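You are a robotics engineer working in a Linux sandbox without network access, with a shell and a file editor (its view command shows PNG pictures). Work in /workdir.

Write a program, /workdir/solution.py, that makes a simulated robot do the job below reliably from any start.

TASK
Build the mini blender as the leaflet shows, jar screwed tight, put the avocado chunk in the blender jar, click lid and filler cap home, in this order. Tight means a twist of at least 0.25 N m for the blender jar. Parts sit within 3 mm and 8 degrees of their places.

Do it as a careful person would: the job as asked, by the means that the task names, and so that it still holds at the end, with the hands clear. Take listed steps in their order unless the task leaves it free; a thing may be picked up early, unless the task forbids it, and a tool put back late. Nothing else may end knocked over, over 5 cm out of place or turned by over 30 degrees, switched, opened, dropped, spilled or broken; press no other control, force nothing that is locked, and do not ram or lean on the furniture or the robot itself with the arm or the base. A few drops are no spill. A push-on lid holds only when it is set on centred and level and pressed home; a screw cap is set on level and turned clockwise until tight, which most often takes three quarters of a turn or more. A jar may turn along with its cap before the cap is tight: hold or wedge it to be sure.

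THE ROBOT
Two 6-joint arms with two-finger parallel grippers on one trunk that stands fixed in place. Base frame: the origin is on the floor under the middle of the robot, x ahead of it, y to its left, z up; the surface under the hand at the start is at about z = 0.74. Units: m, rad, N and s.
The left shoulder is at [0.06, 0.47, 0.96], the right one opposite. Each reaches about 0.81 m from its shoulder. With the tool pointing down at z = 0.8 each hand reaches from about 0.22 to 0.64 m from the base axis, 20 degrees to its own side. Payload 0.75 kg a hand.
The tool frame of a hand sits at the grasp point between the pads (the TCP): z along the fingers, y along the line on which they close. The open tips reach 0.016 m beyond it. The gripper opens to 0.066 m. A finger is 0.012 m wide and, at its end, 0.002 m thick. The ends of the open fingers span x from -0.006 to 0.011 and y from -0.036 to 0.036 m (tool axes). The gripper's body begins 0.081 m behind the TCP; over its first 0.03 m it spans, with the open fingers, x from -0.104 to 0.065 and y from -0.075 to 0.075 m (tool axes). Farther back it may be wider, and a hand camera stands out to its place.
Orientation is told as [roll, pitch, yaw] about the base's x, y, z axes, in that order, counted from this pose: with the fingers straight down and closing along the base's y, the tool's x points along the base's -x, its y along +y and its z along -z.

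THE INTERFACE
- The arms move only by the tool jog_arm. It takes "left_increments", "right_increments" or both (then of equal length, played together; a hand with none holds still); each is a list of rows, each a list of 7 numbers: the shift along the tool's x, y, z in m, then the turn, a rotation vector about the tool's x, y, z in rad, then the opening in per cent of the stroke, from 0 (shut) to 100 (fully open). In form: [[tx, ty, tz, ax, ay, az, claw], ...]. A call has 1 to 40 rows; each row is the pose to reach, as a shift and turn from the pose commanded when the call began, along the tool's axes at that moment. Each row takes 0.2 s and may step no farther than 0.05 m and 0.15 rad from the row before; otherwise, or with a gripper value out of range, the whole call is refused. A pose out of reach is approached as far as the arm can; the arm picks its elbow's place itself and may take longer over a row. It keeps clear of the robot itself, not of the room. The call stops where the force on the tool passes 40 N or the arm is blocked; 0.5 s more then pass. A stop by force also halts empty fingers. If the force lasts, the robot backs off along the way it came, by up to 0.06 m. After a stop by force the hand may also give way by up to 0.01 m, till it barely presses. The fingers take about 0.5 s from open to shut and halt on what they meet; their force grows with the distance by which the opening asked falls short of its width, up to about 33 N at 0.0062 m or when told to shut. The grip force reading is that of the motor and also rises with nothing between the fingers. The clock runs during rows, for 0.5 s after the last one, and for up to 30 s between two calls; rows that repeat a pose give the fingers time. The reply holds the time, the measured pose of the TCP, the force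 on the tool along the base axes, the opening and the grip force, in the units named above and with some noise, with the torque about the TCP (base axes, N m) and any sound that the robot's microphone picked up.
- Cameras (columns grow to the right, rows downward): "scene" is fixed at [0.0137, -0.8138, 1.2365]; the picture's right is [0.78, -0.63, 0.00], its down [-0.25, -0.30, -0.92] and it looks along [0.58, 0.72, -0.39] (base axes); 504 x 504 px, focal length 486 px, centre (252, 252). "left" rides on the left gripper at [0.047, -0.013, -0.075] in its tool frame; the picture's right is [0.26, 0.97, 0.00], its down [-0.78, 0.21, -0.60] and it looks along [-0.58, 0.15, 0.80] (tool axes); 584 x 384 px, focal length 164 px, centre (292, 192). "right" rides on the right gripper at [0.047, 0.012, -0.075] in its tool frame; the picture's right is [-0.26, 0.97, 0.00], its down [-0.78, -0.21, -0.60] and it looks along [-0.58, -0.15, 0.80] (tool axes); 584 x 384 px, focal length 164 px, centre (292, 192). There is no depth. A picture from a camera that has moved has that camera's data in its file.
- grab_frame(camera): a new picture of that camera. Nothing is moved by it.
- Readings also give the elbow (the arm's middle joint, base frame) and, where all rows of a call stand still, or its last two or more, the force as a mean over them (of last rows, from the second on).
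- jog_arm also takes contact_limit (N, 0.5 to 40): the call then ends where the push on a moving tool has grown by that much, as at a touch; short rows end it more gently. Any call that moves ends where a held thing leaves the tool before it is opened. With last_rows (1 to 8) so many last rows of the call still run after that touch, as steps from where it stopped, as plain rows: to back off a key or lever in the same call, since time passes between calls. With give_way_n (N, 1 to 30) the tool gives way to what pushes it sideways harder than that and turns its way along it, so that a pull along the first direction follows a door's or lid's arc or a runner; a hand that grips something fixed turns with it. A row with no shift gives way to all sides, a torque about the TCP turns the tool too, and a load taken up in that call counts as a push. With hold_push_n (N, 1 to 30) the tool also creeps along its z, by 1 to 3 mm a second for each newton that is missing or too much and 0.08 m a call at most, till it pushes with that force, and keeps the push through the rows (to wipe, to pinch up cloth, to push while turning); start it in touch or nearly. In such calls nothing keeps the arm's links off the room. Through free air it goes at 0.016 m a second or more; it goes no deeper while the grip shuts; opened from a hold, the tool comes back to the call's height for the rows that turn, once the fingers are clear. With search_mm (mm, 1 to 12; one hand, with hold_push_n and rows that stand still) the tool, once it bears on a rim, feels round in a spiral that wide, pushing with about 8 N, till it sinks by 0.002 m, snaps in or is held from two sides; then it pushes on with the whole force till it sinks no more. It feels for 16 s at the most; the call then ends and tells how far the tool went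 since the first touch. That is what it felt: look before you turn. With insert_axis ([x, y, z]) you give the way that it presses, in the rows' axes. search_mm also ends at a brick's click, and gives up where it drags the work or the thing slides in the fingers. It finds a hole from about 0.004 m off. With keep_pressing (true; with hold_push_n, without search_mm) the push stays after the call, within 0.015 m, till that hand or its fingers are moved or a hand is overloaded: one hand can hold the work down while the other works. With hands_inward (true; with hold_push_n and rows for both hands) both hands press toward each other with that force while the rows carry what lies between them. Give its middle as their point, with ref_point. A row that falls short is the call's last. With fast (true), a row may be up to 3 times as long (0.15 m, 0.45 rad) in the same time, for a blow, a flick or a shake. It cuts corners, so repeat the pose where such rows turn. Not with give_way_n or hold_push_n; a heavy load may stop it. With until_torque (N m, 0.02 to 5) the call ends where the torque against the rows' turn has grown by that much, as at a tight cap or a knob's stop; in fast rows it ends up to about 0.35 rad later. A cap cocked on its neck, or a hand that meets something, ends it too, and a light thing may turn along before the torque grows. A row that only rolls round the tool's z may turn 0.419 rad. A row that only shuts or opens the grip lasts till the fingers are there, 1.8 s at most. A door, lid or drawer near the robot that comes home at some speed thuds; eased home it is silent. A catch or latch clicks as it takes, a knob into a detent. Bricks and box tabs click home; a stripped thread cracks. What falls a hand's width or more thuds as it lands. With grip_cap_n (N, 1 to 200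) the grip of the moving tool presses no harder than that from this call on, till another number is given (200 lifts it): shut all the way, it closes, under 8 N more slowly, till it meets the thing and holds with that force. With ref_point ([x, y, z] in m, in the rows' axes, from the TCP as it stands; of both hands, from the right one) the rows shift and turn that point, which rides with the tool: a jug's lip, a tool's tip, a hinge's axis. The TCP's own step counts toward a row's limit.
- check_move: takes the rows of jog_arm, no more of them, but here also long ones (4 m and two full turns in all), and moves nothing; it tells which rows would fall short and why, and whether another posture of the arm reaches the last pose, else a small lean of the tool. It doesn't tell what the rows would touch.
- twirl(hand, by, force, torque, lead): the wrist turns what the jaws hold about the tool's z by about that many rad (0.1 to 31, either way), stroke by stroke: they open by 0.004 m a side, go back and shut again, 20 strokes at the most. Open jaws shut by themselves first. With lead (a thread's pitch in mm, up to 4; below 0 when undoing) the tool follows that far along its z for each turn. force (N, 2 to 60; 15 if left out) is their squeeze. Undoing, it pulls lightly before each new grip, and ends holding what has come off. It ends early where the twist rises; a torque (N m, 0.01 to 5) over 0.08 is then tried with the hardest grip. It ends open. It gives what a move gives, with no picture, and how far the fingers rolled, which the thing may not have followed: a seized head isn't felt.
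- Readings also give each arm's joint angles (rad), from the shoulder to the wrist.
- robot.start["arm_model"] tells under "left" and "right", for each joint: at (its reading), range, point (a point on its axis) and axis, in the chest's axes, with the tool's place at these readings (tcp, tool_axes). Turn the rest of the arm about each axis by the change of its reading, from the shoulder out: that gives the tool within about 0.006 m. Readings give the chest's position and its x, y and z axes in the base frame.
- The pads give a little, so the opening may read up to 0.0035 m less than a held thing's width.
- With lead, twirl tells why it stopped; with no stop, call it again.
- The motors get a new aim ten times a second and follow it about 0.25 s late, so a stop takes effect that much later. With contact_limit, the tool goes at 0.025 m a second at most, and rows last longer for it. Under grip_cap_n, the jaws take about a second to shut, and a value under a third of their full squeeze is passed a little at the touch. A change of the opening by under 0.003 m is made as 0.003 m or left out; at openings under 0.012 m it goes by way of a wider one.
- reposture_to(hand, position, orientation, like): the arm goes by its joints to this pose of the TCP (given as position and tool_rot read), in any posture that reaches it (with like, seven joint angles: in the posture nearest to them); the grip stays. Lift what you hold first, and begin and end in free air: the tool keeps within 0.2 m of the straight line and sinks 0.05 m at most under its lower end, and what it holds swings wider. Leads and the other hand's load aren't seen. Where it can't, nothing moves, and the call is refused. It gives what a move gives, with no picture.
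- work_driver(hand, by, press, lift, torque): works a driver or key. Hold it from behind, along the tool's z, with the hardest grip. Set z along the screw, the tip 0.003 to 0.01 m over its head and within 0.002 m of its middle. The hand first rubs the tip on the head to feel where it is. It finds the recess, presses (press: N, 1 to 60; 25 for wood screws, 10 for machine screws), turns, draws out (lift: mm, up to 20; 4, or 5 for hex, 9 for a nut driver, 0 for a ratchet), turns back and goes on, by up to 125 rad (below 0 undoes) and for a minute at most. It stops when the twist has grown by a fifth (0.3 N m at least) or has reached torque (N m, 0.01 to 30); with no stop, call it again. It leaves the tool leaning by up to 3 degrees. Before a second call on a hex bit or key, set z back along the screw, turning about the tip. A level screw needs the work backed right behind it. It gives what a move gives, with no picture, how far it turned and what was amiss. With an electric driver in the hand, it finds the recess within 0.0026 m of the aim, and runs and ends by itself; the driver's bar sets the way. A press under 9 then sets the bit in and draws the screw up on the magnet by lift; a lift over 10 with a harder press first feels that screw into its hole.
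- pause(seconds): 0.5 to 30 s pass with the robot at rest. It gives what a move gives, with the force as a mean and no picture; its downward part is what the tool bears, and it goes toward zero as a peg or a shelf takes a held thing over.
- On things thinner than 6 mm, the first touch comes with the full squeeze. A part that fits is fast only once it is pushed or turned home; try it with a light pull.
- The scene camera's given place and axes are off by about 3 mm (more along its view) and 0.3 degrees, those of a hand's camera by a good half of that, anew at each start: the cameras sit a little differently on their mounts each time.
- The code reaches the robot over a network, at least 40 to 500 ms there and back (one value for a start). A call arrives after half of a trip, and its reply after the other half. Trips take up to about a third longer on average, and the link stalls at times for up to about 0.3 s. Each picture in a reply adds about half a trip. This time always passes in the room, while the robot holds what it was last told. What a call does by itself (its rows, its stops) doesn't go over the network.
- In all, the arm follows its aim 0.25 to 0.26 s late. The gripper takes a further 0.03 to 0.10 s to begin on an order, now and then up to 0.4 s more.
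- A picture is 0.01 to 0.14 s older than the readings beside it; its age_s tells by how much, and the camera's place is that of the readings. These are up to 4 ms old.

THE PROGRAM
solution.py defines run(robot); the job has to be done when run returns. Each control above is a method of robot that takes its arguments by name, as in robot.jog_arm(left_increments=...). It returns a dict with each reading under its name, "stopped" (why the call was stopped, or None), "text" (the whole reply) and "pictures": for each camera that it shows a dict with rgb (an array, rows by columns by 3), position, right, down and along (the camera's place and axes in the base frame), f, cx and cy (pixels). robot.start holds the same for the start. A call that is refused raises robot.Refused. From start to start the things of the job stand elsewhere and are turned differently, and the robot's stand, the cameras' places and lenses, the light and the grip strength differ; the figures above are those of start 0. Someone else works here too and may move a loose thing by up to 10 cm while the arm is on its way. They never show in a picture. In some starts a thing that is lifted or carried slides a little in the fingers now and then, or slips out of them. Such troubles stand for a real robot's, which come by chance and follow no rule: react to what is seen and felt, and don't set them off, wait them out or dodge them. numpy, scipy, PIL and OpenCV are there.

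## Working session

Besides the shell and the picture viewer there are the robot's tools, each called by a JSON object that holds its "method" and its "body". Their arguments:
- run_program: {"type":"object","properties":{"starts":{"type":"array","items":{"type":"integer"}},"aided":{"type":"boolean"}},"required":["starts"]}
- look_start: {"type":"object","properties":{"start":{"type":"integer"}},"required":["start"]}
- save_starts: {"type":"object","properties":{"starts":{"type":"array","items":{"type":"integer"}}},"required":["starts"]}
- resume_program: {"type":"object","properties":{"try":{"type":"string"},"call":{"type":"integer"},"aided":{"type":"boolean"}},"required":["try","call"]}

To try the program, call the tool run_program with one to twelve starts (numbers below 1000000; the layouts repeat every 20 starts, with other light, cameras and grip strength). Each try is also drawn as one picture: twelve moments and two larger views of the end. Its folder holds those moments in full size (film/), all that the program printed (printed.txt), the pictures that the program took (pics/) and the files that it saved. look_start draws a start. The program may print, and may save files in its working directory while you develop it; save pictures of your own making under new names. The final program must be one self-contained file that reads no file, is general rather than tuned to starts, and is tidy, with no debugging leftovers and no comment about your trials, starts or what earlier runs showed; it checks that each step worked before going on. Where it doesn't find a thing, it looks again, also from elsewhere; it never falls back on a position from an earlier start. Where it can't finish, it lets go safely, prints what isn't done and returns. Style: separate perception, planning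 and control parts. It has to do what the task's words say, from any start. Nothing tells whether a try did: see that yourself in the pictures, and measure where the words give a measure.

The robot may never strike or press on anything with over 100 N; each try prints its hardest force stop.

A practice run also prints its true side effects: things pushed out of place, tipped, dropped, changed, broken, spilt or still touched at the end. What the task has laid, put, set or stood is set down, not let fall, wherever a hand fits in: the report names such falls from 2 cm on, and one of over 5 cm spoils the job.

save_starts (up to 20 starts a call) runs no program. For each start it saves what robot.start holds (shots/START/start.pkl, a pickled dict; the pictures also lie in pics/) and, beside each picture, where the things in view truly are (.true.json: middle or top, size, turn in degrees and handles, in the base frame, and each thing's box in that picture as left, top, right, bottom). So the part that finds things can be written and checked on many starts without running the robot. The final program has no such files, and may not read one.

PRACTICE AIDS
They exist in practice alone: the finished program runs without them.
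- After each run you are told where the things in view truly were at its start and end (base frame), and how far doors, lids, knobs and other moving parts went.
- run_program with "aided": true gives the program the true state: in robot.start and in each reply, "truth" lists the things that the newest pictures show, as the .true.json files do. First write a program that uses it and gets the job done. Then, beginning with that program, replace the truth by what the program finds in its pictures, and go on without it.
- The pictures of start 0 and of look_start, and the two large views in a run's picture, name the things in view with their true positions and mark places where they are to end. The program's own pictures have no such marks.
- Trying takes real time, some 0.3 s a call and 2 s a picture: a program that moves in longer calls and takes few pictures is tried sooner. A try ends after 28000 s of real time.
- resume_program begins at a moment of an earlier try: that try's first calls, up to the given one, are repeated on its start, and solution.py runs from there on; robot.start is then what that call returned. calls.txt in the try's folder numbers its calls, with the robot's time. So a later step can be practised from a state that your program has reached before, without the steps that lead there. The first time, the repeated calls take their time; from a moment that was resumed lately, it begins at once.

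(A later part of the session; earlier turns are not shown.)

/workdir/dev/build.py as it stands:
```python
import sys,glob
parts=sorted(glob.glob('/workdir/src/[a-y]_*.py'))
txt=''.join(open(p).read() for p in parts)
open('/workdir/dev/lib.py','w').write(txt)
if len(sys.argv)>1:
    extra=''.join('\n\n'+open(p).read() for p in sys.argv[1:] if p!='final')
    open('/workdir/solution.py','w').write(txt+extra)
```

```bash
cd /workdir && cat src/e_scene.py src/d_models.py
```

```text
# ======================================================================================
# Perception: the work place
# ======================================================================================

def level_floor(points):
    return np.full(np.shape(points)[:-1], TABLE_Z)


def find_trays(view):
    """Rough poses of the two trays in the picture of the fixed camera."""
    poses = []
    for model, side in zip(TRAYS, (1, -1)):
        found = search([view], model.marks, np.array([0.45, 0.22 * side]), 0.25, level_floor,
                       np.arange(-45, 46, 3) * DEG, 5 * MM, 1)
        if not found:
            raise Setback(f"the {model.name} is not in sight")
        poses.append(found[0][1])
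    return poses


def calibrate(arms, pictures, trays, reaches):
    """Fits joint offsets, camera mounts, the robot's stand and the trays' poses to the trays' and fingers' outlines."""
    own = [0.01, 0.008, 0.008, 0.04, 0.04, 0.06] + [2.5 * MM] * 3 + [0.2 * DEG] * 3
    spreads = own * len(arms) + [8 * MM, 8 * MM, 2 * DEG] * len(trays) + [5 * MM, 0.6 * DEG, 0.6 * DEG]

    def chain(values, arm):
        stand = nudged(frame(TABLE_Z * UP), np.r_[0, 0, values[-3:], 0]) @ frame(-TABLE_Z * UP)
        return arm.chain.adjusted(stand, values[12 * arms.index(arm):][:6])

    def mount(values, arm):
        return nudged(arm.mount, values[12 * arms.index(arm) + 6:][:6])

    def tray_pose(values, k):
        x, y, yaw = values[12 * len(arms) + 3 * k:][:3]
        return nudged(trays[k], np.array([x, y, 0, 0, 0, yaw]))

    def tray_sighting(picture, k):
        return Sighting(picture, TRAYS[k].shape, lambda values: inverse(
            chain(values, picture.arm).pose(picture.joints) @ mount(values, picture.arm)) @ tray_pose(values, k))

    def finger_sighting(picture):
        return Sighting(picture, finger_strokes(picture.width), lambda values: inverse(mount(values, picture.arm)),
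                        masked=False, jitter=(0.1 * MM, 0.02 * DEG))

    sightings = [tray_sighting(picture, k) for picture in pictures for k in range(len(trays))]
    for arm in arms:
        sightings += [finger_sighting(picture) for picture in pictures if picture.arm is arm][:3]
    fit = Fit(sightings, spreads, reaches)
    poses = [tray_pose(fit.values, k) for k in range(len(trays))]
    for arm in arms:
        arm.chain, arm.mount = chain(fit.values, arm), mount(fit.values, arm)
    for picture in pictures:
        picture.hide_hand()
    return poses, fit.support()


class Bench:
    """Where the trays and the things are believed to be: loose ones in the room, fitted ones on the base."""

    def __init__(self, trays):
        self.trays = trays
        self.loose = {}
        self.fitted = {}  # the seats of the things on the base
        self.sitting = {}  # where on its seat each was last seen
        self.lost = set()  # things that are not where they were

    def forget(self, model):
        self.loose.pop(model, None)
        self.lost.discard(model)

    def things(self):
        base = self.loose.get(BASE)
        fitted = {} if base is None else {model: base @ pose for model, pose in self.fitted.items()}
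        return {**self.loose, **fitted}

    def placed(self, but=()):
        """The things and the trays with their poses."""
        return [(model, pose) for model, pose in [*self.things().items(), *zip(TRAYS, self.trays)] if model not in but]

    def room(self, points, but=()):
        """How far each of the points is from the things, up to the margin of a solid."""
        gaps = np.full(points.shape[:-1], Solid.MARGIN)
        for model, pose in self.placed(but):
            corners = carry(pose, model.corners)
            near = np.all((points > corners.min(0) - Solid.MARGIN) & (points < corners.max(0) + Solid.MARGIN), axis=-1)
            local = carry(inverse(pose), points[near])
            gaps[near] = np.min([gaps[near], *[solid.distance(local) for solid in model.body]], axis=0)
        return gaps

    def is_vacant(self, model, pose):
        """Tells whether the thing can be at that pose without being mistaken for another; the ring may be under it."""
        middle = model.middle(pose)
        apart = all(np.linalg.norm((other.middle(place) - middle)[:2])
                    > (10 * MM if other is RING else other.radius + 0.5 * model.radius)
                    for other, place in self.placed([model, *TRAYS]))
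        return apart and self.room(middle[None], [model, RING, *TRAYS])[0] > 7 * MM

    def tops(self, points, margin, but=()):
        """How high the things reach within the margin of each point."""
        tops = np.full(points.shape[:-1], TABLE_Z)
        for model, pose in self.placed([*but, *TRAYS]):
            for solid in model.body:
                corners = carry(pose, solid.corners())
                centre, radius = cv2.minEnclosingCircle(np.float32(corners[:, :2] / MM))
                near = np.linalg.norm(points[..., :2] / MM - centre, axis=-1) < radius + margin / MM
                tops[near] = np.maximum(tops[near], corners[:, 2].max())
        return tops

    @property
    def stray_top(self):
        """How high a small or a lost thing, which might stand anywhere, reaches."""
        strays = [model.height for model in (COLLAR, *self.lost)]
        strays += [pose[2, 3] + model.height for model, pose in self.fitted.items() if BASE in self.lost]
        return TRAY_Z + max(strays)

    def inset(self, points):
        """How far inside the rim of a tray the points lie."""
        points = np.asarray(points)[..., :2]
        return np.max([np.min(TRAY_HALF - np.abs((points - tray[:2, 3]) @ tray[:2, :2]), axis=-1)
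                       for tray in self.trays], axis=0)

    def beyond(self, points):
        """Which of the points lie at or behind the far ends of the trays."""
        return points[..., 0] > max(tray[0, 3] for tray in self.trays) + TRAY_HALF[0] - 20 * MM

    def floor(self, points):
        return np.where(self.inset(points) > 0, TRAY_Z, TABLE_Z)

    def standing(self, pose):
        """The pose set upright on what is below it."""
        return upright(*pose[:2, 3], self.floor(pose[:3, 3]), yaw_of(pose))


WIDE = (12, 8, 4, 2.5, 1.5)
NARROW = (6, 4, 2.5, 1.5)


def measure(model, pose, pictures, reaches=NARROW, propped=False):
    """The pose near the given one that fits the pictures, and the share of the outline that shows there."""
    lift, lean = (4 * MM, 10 * DEG) if propped else (0.7 * MM, 0.3 * DEG)
    shape, spreads = model.shape, (3 * MM, 3 * MM, lift, lean, lean, (8 if model.period else 0.01) * DEG)
    if has_fallen(pose):
        shape, spreads = model.whole_shape, (3 * MM, 3 * MM, 1.2 * MM, 4 * DEG, 4 * DEG, 8 * DEG)

    def moved(values):
        return frame(values[:3]) @ swung(model.middle(pose), values[3:]) @ pose

    fit = Fit([Sighting(picture, shape, lambda values, view=inverse(picture.pose): view @ moved(values))
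               for picture in pictures], spreads, reaches)
    return moved(fit.values), fit.support()


def measure_pinched(model, grip, pinch, picture):
    """The pose, in the tool's axes, of a thing that may have sunk in a pinch and swung about it.

    Also gives the share of its outline that shows there, and how far it has sunk.
    """
    view = inverse(picture.arm.mount)

    def fitted(sink, swing):
        def pose(values):
            return swung(pinch, values[3:] + (0, swing, 0)) @ grip @ frame(values[:3] - sink * UP)

        sighting = Sighting(picture, model.shape, lambda values: view @ pose(values), jitter=(0.1 * MM, 0.02 * DEG))
        fit = Fit([sighting], (MM, MM, 0.3 * MM, 2 * DEG, 2 * DEG, 2 * DEG))
        return fit.support() - 0.015 * sink / MM - 0.004 * abs(swing) / DEG, pose(fit.values), fit.support(), sink

    starts = product(np.arange(0, 13, 3) * MM, np.array([0, 5, -5]) * DEG)
    return max((fitted(*start) for start in starts), key=lambda found: found[0])[1:]


def measure_slide(imprint, picture, pinch, slide, swing_cost):
    """How far a held thing has sunk in the fingers and swung about their pinch, near what was last believed."""
    down = unit(-picture.tool[2, :3] * (1, 0, 1))
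    steps = np.array([(sink, swing) for sink in np.arange(-6, 9.1, 0.5) for swing in range(-12, 13)])
    slides = slide + steps * (MM, DEG)
    motions = [frame(sink * down) @ swung(pinch, (0, swing, 0)) for sink, swing in slides]
    best = np.argmax(imprint.likeness(picture, motions) - np.abs(steps) @ (0.008, swing_cost))
    return slides[best], motions[best]


def comes_along(model, pose, before, after):
    """Tells whether a thing that was at the pose has moved with the hand from one picture to the next."""
    imprint = Imprint(before, model.opaque, inverse(before.tool) @ pose)
    stay = inverse(after.tool) @ before.tool
    jitters = [frame((x * MM, y * MM, 0)) for x, y in product((-0.8, 0, 0.8), repeat=2)]
    moved, stayed = (imprint.likeness(after, [jitter @ motion for jitter in jitters]).max()
                     for motion in (np.eye(4), stay))
    return moved > stayed


def measure_stack(bench, model, pictures, play=(0.8 * MM, 0.3 * MM, 0.3 * DEG), reaches=NARROW):
    """Fits the base and a thing that sits on it with some play.

    Gives the base's pose, the thing's pose on it, the share of all outlines that shows, and that of the thing's.
    """
    base, poses = bench.standing(bench.loose[BASE]), {BASE: np.eye(4), **bench.fitted}
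    shift, lift, lean = play

    def own_pose(member, values):
        return nudged(poses[member], values[6:]) if member is model and member is not BASE else poses[member]

    def sighting(picture, member):
        view, back = inverse(picture.pose), inverse(poses[member])
        screens = [Screen(solid, back @ pose) for other, pose in poses.items() if other is not member
                   for solid in other.opaque]
        return Sighting(picture, member.shape,
                        lambda values: view @ nudged(base, values[:6]) @ own_pose(member, values), screens)

    own = [sighting(picture, model) for picture in pictures]
    others = [sighting(picture, member) for picture in pictures for member in (BASE, COLLAR)
              if member in poses and member is not model]
    spreads = [2.5 * MM, 2.5 * MM, MM, 0.2 * DEG, 0.2 * DEG, 1.5 * DEG]
    fit = Fit(own + others, spreads + [shift, shift, lift, lean, lean, (5 if model.period else 0.01) * DEG], reaches)
    return nudged(base, fit.values[:6]), own_pose(model, fit.values), fit.support(), fit.support(own)


def disc_colours(picture, centre, radius):
    """The colours that show on a level disc."""
    steps = np.linspace(-radius, radius, 15)
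    offsets = np.array([(x, y, 0) for x in steps for y in steps if np.hypot(x, y) <= radius])
    colours, shown = picture.plan(centre + offsets)
    return colours[shown]


def greenness(colours):
    return np.sum(colours[:, 1] - colours[:, 2] > 0.2 * colours[:, 1] + 5) / max(len(colours), 75)


def gleams(picture, centre, radius):
    """Tells whether most of a level disc is bright, as bare metal is."""
    bright = 0.5 * np.percentile(picture.rgb.mean(2)[picture.clear > 0], 75)
    colours = disc_colours(picture, centre, radius)
    return np.sum(colours.mean(1) > bright) > len(colours) / 2


def evidence(shape, pose, pictures, slack=1.5):
    return sum(Sighting(picture, shape, None).evidence(inverse(picture.pose) @ pose, slack) for picture in pictures)


def best_turn(shape, pose, pictures, yaws):
    """The pose turned about the thing's axis so that the most of its outline shows."""
    return max((pose @ upright(0, 0, 0, yaw) for yaw in yaws), key=lambda turned: evidence(shape, turned, pictures))


def candidates(bench, model, pictures, centre, radius):
    """Poses near the centre, clear of the other things, where the thing may stand; best first, with their support."""
    found = []
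    for _, pose in search(pictures, model.marks, centre, radius, bench.floor, model.yaws, count=6):
        if bench.is_vacant(model, pose):
            near = sorted(pictures, key=lambda picture: np.linalg.norm(picture.pose[:3, 3] - pose[:3, 3]))[:6]
            pose, support = measure(model, pose, near)
            if model in (COLLAR, KNOB) and support > 0.7 * model.sure:
                pose, support = measure(model, best_turn(model.shape, pose, near, model.yaws), near)
            found.append((pose, support))
    return sorted(found, key=lambda candidate: -candidate[1])


def guesses(bench, model, pictures, centre, radius):
    """Rough poses near the centre at which the thing may stand or lie."""
    poses = [pose for pose, _ in candidates(bench, model, pictures, centre, radius)[:3]]
    cell = max(MM, 0.05 * model.radius)
    for fall in model.falls:
        marks = trace(model.whole_shape, fall, 5 * cell)
        places = search(pictures, marks, centre, radius, bench.floor, np.arange(0, 360, 12) * DEG, cell, 12)
        places = [place for _, place in places if bench.is_vacant(model, place @ fall)][:1 + int(radius / 0.04)]
        flips = (0, np.pi) if lean_of(fall) < 100 * DEG and model is not JAR else (0,)
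        poses += [place @ upright(0, 0, 0, flip) @ fall for place, flip in product(places, flips)]
    return poses


def prop(model, pose, support, pictures):
    """The pose and support of a thing that may stand on something low, or lean on it."""
    free, free_support = measure(model, pose, pictures, WIDE, propped=True)
    lift = model.middle(free)[2] - model.middle(pose)[2]
    likely = -MM < lift < 14 * MM and (lift > 3 * MM or lean_of(free) > 6 * DEG) and not has_fallen(free)
    return (free, free_support) if likely and free_support > support + 0.1 else (pose, support)


def sift(model, poses, pictures):
    """Those of the guessed poses that fit the pictures fairly, measured and with their support; the likeliest first."""
    found = []
    for pose in poses:
        pose, support = measure(model, pose, pictures)
        if model in (COUPLING, KNOB, COLLAR) and support > 0.3:
            pose = best_turn(model.whole_shape, pose, pictures, np.arange(0, model.period or 60 * DEG, 10 * DEG))
            pose, support = measure(model, pose, pictures)
        if support > 0.5 * model.sure and len(pictures) > 1 and not has_fallen(pose) and model is not BASE:
            pose, support = prop(model, pose, support, pictures)
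        if support > 0.7 * model.sure_at(pose):
            found.append((evidence(model.whole_shape, pose, pictures, 0.8) * (1 if has_fallen(pose) else 1.25),
                          pose, support))
    return [entry[1:] for entry in sorted(found, key=lambda entry: -entry[0])]


# ======================================================================================
# Perception: what the things look like (mm; each stands on the origin of its own frame)
# ======================================================================================

def finger_strokes(width):
    """The straight stretches of the fingers' outline, in the tool's axes."""
    edges = [((8.5, 3.85, 13.1), (16.9, 20.6, -27.4), (1, 1, 0), 30),
             ((-3.33, 0.65, 11.0), (-22.4, 5.85, -42.2), (-1, -1, 0), 40),
             ((5.3, 0.22, 15.9), (0.6, 0.14, 15.7), (0, -1, 1), 4)]
    shift = np.array([0, width / 2 / MM, 0])
    return [Stroke((start + shift) * side, (end + shift) * side, out * side, "dark", count)
            for side in np.array([(1, 1, 1), (1, -1, 1)]) for start, end, out, count in edges]


class Model:
    """A kind of thing.

    Upright, it has a shape to see, marks to search for, a size (radius and height), a share of its outline that
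    makes sure it is there, and a turn after which it looks alike (none if it is round). Its whole shape adds the
    faint solids, and gives its own tone to the faces that have none. Its body is what a hand may meet. Its falls are
    the leans, and the spins about its axis, at which it can come to lie.
    """

    def __init__(self, name, shape, marks, size, sure, period=0.0, faint=(), tone="any", falls=()):
        self.name, self.shape, self.marks, self.sure, self.period = name, shape, marks, sure, period * DEG
        self.radius, self.height = np.array(size) * MM
        self.whole_shape = [solid.all_round(tone) if isinstance(solid, Solid) else solid for solid in (*shape, *faint)]
        self.opaque = [solid for solid in self.whole_shape[:len(shape)] if solid.opaque]
        self.body = [*self.opaque, *faint]
        self.corners = np.vstack([solid.corners() for solid in self.body])
        self.falls = [self.footed(turn((0, lean * DEG, 0)) @ turn((0, 0, spin * DEG))) for lean, spin in falls]

    @property
    def yaws(self):
        return np.arange(0, self.period, 1.6 * MM / self.radius + 5 * DEG) if self.period else [0.0]

    def footed(self, axes):
        """The pose with these axes at which the thing rests on the origin."""
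        return frame(-np.r_[axes[:2, 2] * self.height / 2, (self.corners @ axes[2]).min()], axes)

    def middle(self, pose):
        return carry(pose, self.height / 2 * UP)

    def sure_at(self, pose):
        return 0.75 * self.sure if has_fallen(pose) else self.sure


def block(half, low, high, tone, at, yaw=0.0, side=None, **options):
    """A small box whose top face has the tone."""
    return Solid([(0, low, None), (0.3, low, side), (0.3, high, tone), (0, high, None)], np.subtract(half, 0.3),
                 (*at, 0), yaw, creases=() if side else (2,), **options)


def spokes(count, radius):
    """Points evenly spread round a circle, each with its direction."""
    return [(radius * np.array([np.cos(yaw), np.sin(yaw)]), yaw) for yaw in np.arange(count) * 2 * np.pi / count]


def tray(tone, depth):
    shape = Solid([(13.5, 4, tone), (15, depth, tone), (12, depth, None), (0, 4, None)], (120, 100), spacing=4,
                  opaque=False)
    wall = Solid([(11, 0, None), (15, 0, None), (15, depth, None), (11, depth, None)], (120, 100), spacing=8)
    return Model(tone + " tray", [shape], [rim(15, depth, tone, (120, 100))], (180, depth), 0.7, 180, [wall])


TRAYS = [tray("blue", 13.0), tray("pink", 11.0)]
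TRAY_HALF = np.array([0.135, 0.115])
KNOB_SHAFT = -79.0

BASE = Model("blender base", [
    Solid([(0, 0, None), (59.7, 0, "dark"), (59.7, 11.6, "dark"), (57.3, 11.61, "lime"), (56.8, 20, "lime"),
           (54.1, 36, "lime"), (51, 52, "lime"), (43.6, 70.4, "dark"), (41, 72, "dark"), (37.9, 72.01, "dark"),
           (37.9, 83.3, "dark"), (32, 83.3, "light"), (30.3, 81.6, None), (30.3, 72.6, "light"), (0, 72.6, None)],
          creases=(3, 7, 12, 13), spacing=2.5),
    Solid([(0, 1, None), (13.4, 1, "lime"), (13.4, 24.9, "lime"), (0, 24.9, None)], (17.35, 13.1), (-70.75, 0, 0),
          spacing=2)],
    [rim(43.6, 70.4, "unlime"), rim(13.4, 24.9, "lime", (17.35, 13.1), (-70.75, 0))],
    (60, 84), 0.3, 360)
COUPLING = Model("drive coupling", [
    Solid([(3.45, 0, None), (14, 0, "dark"), (14, 11, "dark"), (8, 11, "light"), (3.45, 11, None)], creases=(4,))],
    [rim(14, 9, "dark"), rim(3.45, 11, "dark", weight=0.3)], (14, 14), 0.68, tone="dark", falls=[(90, 0), (180, 0)],
    faint=[block((3.2, 1.2), 11, 14, "light", at, yaw, spacing=0.8) for at, yaw in spokes(6, 10.6)])
KNOB = Model("speed knob", [
    Solid([(0, 10, None), (3, 10, None), (3, 0, None), (14.9, 0, None), (14.9, 14.7, None), (13.65, 16, "any"),
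           (0, 16, None)], creases=(2, 3, 5)),
    block((1.55, 6.2), 16, 16.4, "red", (0, 7.4), spacing=0.8, opaque=False)],
    [rim(13.65, 16, "any"), rim(0.3, 16.4, "red", (1.25, 5.9), (0, 7.4))], (15, 16.5), 0.56, 360,
    falls=[(90, 0), (180, 0)])
COLLAR = Model("jar collar", [
    Solid([(17.15, 18, None), (26.4, 18, None), (26.4, 0, None), (29.5, 0, None), (29.5, 34.3, "any"),
           (27, 34.3, "dark"), (26.4, 20.2, "any"), (17.15, 20.2, None)], creases=(4, 6, 7), spacing=2),
    *[block((3.8, 4.4), 0, 11, "dark", (0, 32.35 * side), side="dark") for side in (1, -1)]],
    [rim(29.5, 34.3, "dark"), rim(17.25, 20.2, "light", weight=0.4),
     *[rim(0.5, 11, "dark", (3.3, 3.9), (0, 32.35 * side), weight=0.15) for side in (1, -1)]],
    (30, 35), 0.52, 180, tone="dark", falls=[(90, 0), (180, 0)])
PLATE = Model("spindle plate", [
    Solid([(0, 0, "dark"), (12, 0, "dark"), (12, 5, None), (25.3, 5, None), (25.3, 7, "any"), (7.4, 7, None),
           (7.4, 16, "any"), (2.3, 16, None), (2.3, 26.5, "any"), (0, 26.5, None)], creases=(4, 5), spacing=1.5)],
    [rim(25.3, 7, "any"), rim(7.4, 12, "any", weight=0.5)], (25, 26.5), 0.56, falls=[(139, 0)])
RING = Model("sealing ring", [
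    Solid([(19.45, 0, None), (24.95, 0, None), (24.95, 5.5, "red"), (19.45, 5.5, None)], spacing=2)],
    [rim(24.95, 5, "red"), rim(19.45, 5, "blue")], (25, 5.5), 0.7)
BEATER = Model("beater", [
    Solid([(0, 0, None), (6.8, 0, "any"), (6.8, 12, "any"), (4.9, 16, "any"), (0, 16, None)], creases=(2, 3),
          spacing=1),
    *[block((5.85, 1.8), 1, 4.3, "light", at, yaw, spacing=1) for at, yaw in spokes(4, 11)]],
    [rim(6.6, 15, "light"), *[rim(0.3, 4.3, "light", (5.2, 1.6), at, yaw, 0.5) for at, yaw in spokes(4, 11)]],
    (17.5, 16), 0.45, 90, tone="light", falls=[(122, 45)])
HANDLE = [(0, 33, 45.4), (0, 58.3, 52.6), (0, 60, 95.8), (0, 38, 99)]
JAR = Model("blender jar", [
    Hoop(27.1, 3.5, "glass"), Hoop(22.3, 2, "glass", False), Hoop(36.8, 109.5, "glass", count=120),
    *[Tube(start, end, 4.75, "lime") for start, end in zip(HANDLE, HANDLE[1:])]],
    [rim(36.8, 109.5, "glass"), rim(27.1, 3.5, "glass", weight=0.5), rim(4.7, 98, "lime", (0, 9), (0, 50))],
    (37, 110), 0.33, 360, tone="glass", falls=[(85, -27), (85, 207), (56, -90)],
    faint=[Solid([(22, 0, None), (27, 0, None), (36.8, 110, None), (33.3, 110, None)], spacing=4)])
AVOCADO = Model("avocado chunk", [
    Solid([(0, 0, None), (9, 1, "lime"), (13.5, 5, "lime"), (15, 11, "lime"), (14, 17.5, "lime"), (11, 22.5, "lime"),
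           (6, 26, "lime"), (0, 27, None)], (0, 4))],
    [rim(14.5, 14, "lime", (0, 4))], (19, 27), 0.35, 180)
LID = Model("jar lid", [
    Solid([(12.5, 0, None), (33, 0, None), (33, 6, None), (38.3, 6, "dark"), (38.3, 9.2, "dark"), (19.15, 9.2, None),
           (19.15, 22.8, "any"), (15.5, 22.8, "any"), (12.5, 22.8, None)], creases=(8,), spacing=2)],
    [rim(38.3, 9.2, "dark"), rim(12.5, 22.8, "any", weight=0.3)], (38.5, 23), 0.45)
CAP = Model("filler cap", [
    Solid([(0, 0, None), (11.5, 0, None), (11.5, 7.5, None), (14.9, 7.5, None), (14.9, 18.6, "yellow"),
           (0, 18.6, None)], creases=(4,))],
    [rim(15, 17, "yellow")], (15, 20), 0.68, tone="yellow", falls=[(90, 0), (180, 0)])
```

```bash
cd /workdir && cat src/b_control.py; cat dev/x_drop.py; cat dev/n.sh
```

```text
# ======================================================================================
# Control
# ======================================================================================

STROKE = 0.066
JOINT_STIFFNESS = np.array([45.0, 280.0, 260.0, 15.0, 80.0, 10.0])  # N m per rad
SAG = 2.45e-3  # rad per N m of the arm's weight
FRICTION = 1.85e-3  # rad per N m of the arm's weight
PLAIN_FRICTION = np.array([2.0, 0.0, 0.0, 1.5, 2.5, 2.5]) * 1e-3  # rad


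class Arm:
    """Moves one arm in joint space, making up for the sag and the friction of its soft joints.

    `told` is the chain by which the robot reads and takes poses, `chain` the calibrated one. A joint stays put
    while its aim lies within a dead band below its angle, so it is aimed at that end of the band in whose
    direction it has to go, and at the middle when it has to stay.
    """

    def __init__(self, robot, side):
        self.robot, self.side = robot, side
        start = robot.start
        self.told = self.chain = Chain(start["arm_model"][side], np.array(start["chest position"]))
        self._read(start)
        self.told_mount = self.mount = inverse(self.pose) @ camera_pose(start["pictures"][side])
        self.trim = np.zeros(6)
        self.claw = 100.0
        self.aim = None
        self.load = None  # the range of the opening while the hand holds something
        self.clicks = 0

    def _read(self, reply):
        axes = Rotation.from_euler("xyz", reply[self.side + "_tool_rot"]).as_matrix() @ FINGERS_DOWN
        angles = np.array(reply[self.side + "_joint angles"])[Chain.JOINTS]
        self.joints = self.told.blend(angles, frame(reply[self.side + "_position"], axes))
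        self.width = reply[self.side + "_gripper_width"]
        self.force = np.array(reply.get(self.side + "_mean force", reply[self.side + "_wrist_force"]))
        self.torque = np.array(reply[self.side + "_torque"])
        self.reply = reply

    def _call(self, control, **arguments):
        try:
            self._read(control(**arguments))
        except self.robot.Refused as refusal:
            raise Setback(f"the robot refused a move ({refusal})") from refusal
        self.clicks += any("heard" in line and ("snap" in line or "click" in line)
                           for line in self.reply["text"].splitlines())

    @property
    def pose(self):
        return self.chain.pose(self.joints)

    def look(self):
        return Picture(self.robot.grab_frame(camera=self.side)["pictures"][self.side], self)

    def lead(self, joints, ways=0):
        """The aims for the joints to arrive at these angles going their ways (1, -1, or 0 to stay)."""
        torques = self.told.weight_torques(joints)
        return joints - SAG * torques + self.trim + ways * (PLAIN_FRICTION + FRICTION * np.abs(torques))

    def anchor(self):
        """Makes the commanded pose known without moving the hand."""
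        self.aim = self.lead(self.joints)
        pose = self.told.pose(self.aim)
        angles = Rotation.from_matrix(pose[:3, :3] @ FINGERS_DOWN).as_euler("xyz")
        self._call(self.robot.reposture_to, hand=self.side, position=pose[:3, 3].tolist(),
                   orientation=angles.tolist(), like=np.insert(self.aim, 2, 0).tolist())

    def play(self, aims, **options):
        """Sends joint aims as rows and tells whether they all ran."""
        rows, last = [], self.aim
        for aim in aims:
            step = twist_between(self.told.pose(last), self.told.pose(aim))
            parts = int(max(np.linalg.norm(step[:3]) / 0.045, np.linalg.norm(step[3:]) / 0.135)) + 1
            rows += [last + (aim - last) * (k + 1) / parts for k in range(parts)]
            last = aim
        for first in range(0, len(rows), 40):
            chunk, back = rows[first:first + 40], inverse(self.told.pose(self.aim))
            steps = [back @ self.told.pose(aim) for aim in chunk]
            increments = [[*map(float, step[:3, 3]), *map(float, turn_vector(step)), float(self.claw)]
                          for step in steps]
            self._call(self.robot.jog_arm, **{self.side + "_increments": increments}, **options)
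            self.aim, stopped = chunk[-1], self.reply["stopped"] or "out of reach" in self.reply["text"]
            if stopped:
                self.anchor()
            if self.load and not self.load[0] < self.width < self.load[1]:
                self.load = None
                raise Slip("it slipped out of the fingers")
            if stopped:
                return False
        return True

    def follow(self, path, free=True):
        """Leads the joint readings along a path; in free air, what they miss its end by trims later aims."""
        aims = []
        for last, joints in zip([self.joints, *path], path):
            step = joints - last
            ways = np.sign(step) * (np.abs(step) > 0.02 * np.abs(step).max())
            aims.append(self.lead(joints, ways))
        done = self.play(aims + aims[-1:])
        if free:
            if not done:
                raise Setback("the arm was stopped on its way")
            self.trim += 0.2 * (ways != 0) * np.clip(path[-1] - self.joints, -4e-3, 4e-3)

    def _eased(self, target, pace, least=0):
        step = twist_between(self.pose, target)
        count = int(max(np.linalg.norm(step[:3]) / pace, np.linalg.norm(step[3:]) / (4 * pace), least)) + 2
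        return (1 - np.cos(np.pi * np.arange(1, count + 1) / count)) / 2

    def path(self, poses):
        path = [self.joints]
        for pose in poses:
            path.append(self.chain.solve(pose, path[-1]))
            if path[-1] is None:
                raise Setback("a pose is out of reach")
        return path[1:]

    def move(self, target, pace=0.02, free=True):
        """Goes to the target along a straight line, by about `pace` for each row."""
        start, step = self.pose, twist_between(self.pose, target)
        self.follow(self.path([nudged(start, share * step) for share in self._eased(target, pace)]), free)

    def haul(self, target, stride=0.015):
        """Goes to the target against friction, leaning into it by as much as the joints trail."""
        start, step = self.pose, twist_between(self.pose, target)
        count = int(np.linalg.norm(step[:3]) / stride) + 1
        strain = np.zeros(6)
        for joints in self.path([nudged(start, min((k + 1) / count, 1) * step) for k in range(count + 2)]):
            last, aim = self.aim, self.lead(joints) + strain
            if not self.play([last + (aim - last) * share for share in (0.33, 0.67, 1)]):
                return
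            strain = np.clip(strain + 0.6 * (joints - self.joints), -6 / JOINT_STIFFNESS, 6 / JOINT_STIFFNESS)

    def arc(self, target, pace=0.022):
        """The poses on the way to the target when all joints turn in step."""
        goal = self.chain.posture(target)
        if goal is None:
            raise Setback("a pose is out of reach")
        step = goal - self.joints
        shares = self._eased(target, pace, np.abs(step).max() / (4 * pace))
        return [self.chain.pose(self.joints + share * step) for share in shares]

    def swing(self, target, height=0.0):
        """Goes to the target along the arc, but nowhere below the height."""
        self.follow(self.path([self.aloft(pose, height) for pose in self.arc(target)]))

    def aloft(self, pose, height=0.0):
        """The pose raised to at least that height, and drawn toward the shoulder as far as the reach demands."""
        pose = raised(pose, max(0.0, height - pose[2, 3]))
        inward = unit((self.chain.shoulder - pose[:3, 3]) * (1, 1, 0))
        for _ in range(60):
            if self.chain.stretch(pose) < LONGEST_STRETCH - 2 * MM:
                break
            pose[:3, 3] += 3 * MM * inward
        return pose

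    def leant(self, pose, point, lift):
        """The pose leant outward about a point in the tool's axes, as far as the reach up to that lift demands."""
        pivot = carry(pose, point)
        step = swung(pivot, 0.5 * DEG * unit(np.cross(pivot - self.chain.shoulder, UP)))
        for _ in range(30):
            if max(map(self.chain.stretch, (pose, raised(pose, lift)))) < LONGEST_STRETCH:
                break
            pose = step @ pose
        return pose

    def travel(self, target, height):
        """Goes up to the height, across, and down to the target."""
        if self.pose[2, 3] < height - 3 * MM:
            self.move(self.aloft(self.pose, height))
        above = self.aloft(target, height)
        self.swing(above, height)
        if not np.allclose(above, target):
            self.move(target)

    def rest(self):
        """Lets every joint stand free in the middle of its dead band."""
        self.play([self.lead(self.joints)] * 2)

    def set_fingers(self, width, squeeze=200):
        self.claw = float(np.clip(100 * width / STROKE, 0, 100))
        self.play([self.aim] * (6 if squeeze < 200 else 3), grip_cap_n=squeeze)

    def open_wide(self):
        if self.width < STROKE - 3 * MM:
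            self.set_fingers(STROKE)

    def bear(self, joints, force, twist=(0, 0, 0)):
        """The aims that make the hand, held up at these readings, exert a force and a twist."""
        torques = self.chain.jacobian(joints).T @ np.r_[force, twist]
        ways = np.sign(torques) * (np.abs(torques) > 0.3) * np.array([0, 1, 1, 0, 0, 0])
        return self.lead(joints, ways) + torques / JOINT_STIFFNESS

    def press(self, force):
        """Pushes straight down, free to slide sideways."""
        self.play([self.bear(self.joints, -force * UP)] * 3)

    def glide(self, target, height, point=TIP):
        """Comes down on the target from that height in short steps, which steer a point given in the tool's axes.

        It ends early where something bears the hand, and tells how far above the target that is.
        """
        target = self.leant(target, point, height)
        self.move(self.aloft(raised(target, height + 8 * MM)), 8 * MM)
        self.move(raised(target, height), 8 * MM, free=False)
        outward = unit((target[:3, 3] - self.chain.shoulder) * (1, 1, 0))
        across, last_way = np.cross(UP, outward), 0
        for _ in range(int(height / (2 * MM)) + 5):
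            error = carry(target, point) - carry(self.pose, point)
            if error[2] > -0.7 * MM or self.force[2] > 6:
                break
            step, aside = np.clip(-error[2], 1.5 * MM, 3.5 * MM), error @ across
            way = np.sign(aside) * (abs(aside) > 0.4 * MM)
            shift = np.clip(0.5 * error @ outward, -0.3 * step, 0.3 * step) * outward - step * UP
            shift += (0.5 * aside * abs(way) + 0.7 * MM * (way - last_way)) * across
            last_way, aim = way, self.told.solve(frame(shift) @ self.told.pose(self.aim), self.aim)
            if aim is None or not self.play([aim] * 2):
                break
        return self.pose[2, 3] - target[2, 3]

    def lower(self, target, height, point=TIP):
        """Glides down until something bears the hand, and lets it sink in; tells how far above the target that is."""
        self.glide(raised(target, -2 * MM), height + 2 * MM, point)
        for _ in range(4):
            level = self.pose[2, 3]
            self.press(5)
            if level - self.pose[2, 3] < 0.5 * MM:
                break
        return self.pose[2, 3] - target[2, 3]

    @property
    def clockwise(self):
        """The sign with which the last joint turns the hand clockwise, seen from above."""
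        return -np.sign(self.chain.jacobian(self.joints)[5, 5])

    @property
    def twist(self):
        """The clockwise twist that the hand exerts, by the torque reading and by how far the wrist trails."""
        return (self.torque[2] + JOINT_STIFFNESS[5] * self.clockwise * (self.aim[5] - self.joints[5]) - 0.1) / 2
DROP_P=0.4
def _drops(j):
    rng=np.random.default_rng(int(np.asarray(j.robot.start['pictures']['scene']['rgb']).sum())%100003+1)
    plan={m:int(rng.integers(5,50)) for m in NAMES.values() if rng.random()<DROP_P}; rows={}
    raw=j.robot._r
    class Rb:
        Refused=raw.Refused; start=raw.start
        def __getattr__(s,k): return getattr(raw,k)
        def jog_arm(s,**kw):
            h=j.hold
            if h and h.arm.load and h.part.model in plan:
                m=h.part.model; key=h.arm.side+'_increments'; inc=kw.get(key,[]); k=plan[m]-rows.get(m,0); rows[m]=rows.get(m,0)+len(inc)
                if k<len(inc):
                    del plan[m]; k=max(k,0); claw=float(np.clip(100*(h.part.release if m is RING else h.part.load[1]+6*MM)/STROKE,0,100))
                    tail=(inc[k:k+3]+[inc[-1]]*3)[:3] if len(inc)-k<3 else inc[k:k+3]
                    kw[key]=inc[:k]+[r[:6]+[claw] for r in tail]; rep=raw.jog_arm(**kw); rep['stopped']='INJECTED'
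                    p=np.array(rep[h.arm.side+'_position']); print('DROP',m.name,'row',rows[m]-len(inc)+k,'z %.0f'%(1000*(p[2]-TABLE_Z)),'from base %.0f'%(1000*np.linalg.norm(p[:2]-j.bench.loose[BASE][:2,3])))
                    h.arm.load=(0,0); return rep
            return raw.jog_arm(**kw)
    j.robot._r=Rb()
HOOKS.append(_drops)
_find0=Job.find; _miss=[0]
def _find1(j,m):
    if _miss[0]>=2: raise Setback('given up')
    try: _find0(j,m)
    except Setback: _miss[0]+=1; raise
Job.find=_find1
#!/bin/bash
# n.sh RUN FROM TO [grep -v pattern]
awk -v a=$2 -v b=$3 '{n=substr($1,2)+0} n>=a&&n<=b' runs/$1/notes.txt | grep -v "${4:-XXXX}" | sed 's/  */ /g; s/\[ /[/g' | cut -c1-135
```

```bash
cd /workdir && python3 dev/build.py final && awk 'length>120' solution.py | head; python3 dev/unused.py; wc solution.py; grep -n "truth\|open(\|pickle\|DROP" solution.py; cp solution.py backup/final_b.py; cp -r src backup/src_final_b; head -40 solution.py
```

```text
never loaded ['_', 'run', 'score']
attrs set()
search {'score'}
edges {'eye'}
unblue 0
unlime 2
pink 2
blue 3
  2428  14217 114385 solution.py
"""Builds the mini blender, puts the avocado in and closes it.

The parts of this file are geometry, control (the arms), perception (the cameras), planning (grasps and places)
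and the job, which joins them.
Lengths are in m and angles in rad unless a name or a comment says otherwise.
"""
import copy
from functools import partial
from itertools import product

import cv2
import numpy as np
from scipy.spatial import cKDTree
from scipy.spatial.transform import Rotation

MM = 1e-3
DEG = np.pi / 180
TABLE_Z = 0.740
TRAY_Z = 0.7445
UP = np.array([0.0, 0.0, 1.0])
FINGERS_DOWN = np.diag([-1.0, 1.0, -1.0])
LONGEST_STRETCH = 0.596
TIP = np.array([2.9, 0.0, 16.0]) * MM  # the middle of the fingertips, in the tool's axes
TIP_HALF_WIDTH = 4.7 * MM


class Setback(Exception):
    """A step did not work out."""


class Slip(Setback):
    """A thing has left the fingers."""


class Awkward(Setback):
    """A thing cannot be taken to its place from how it lies."""


# ======================================================================================
# Geometry
```

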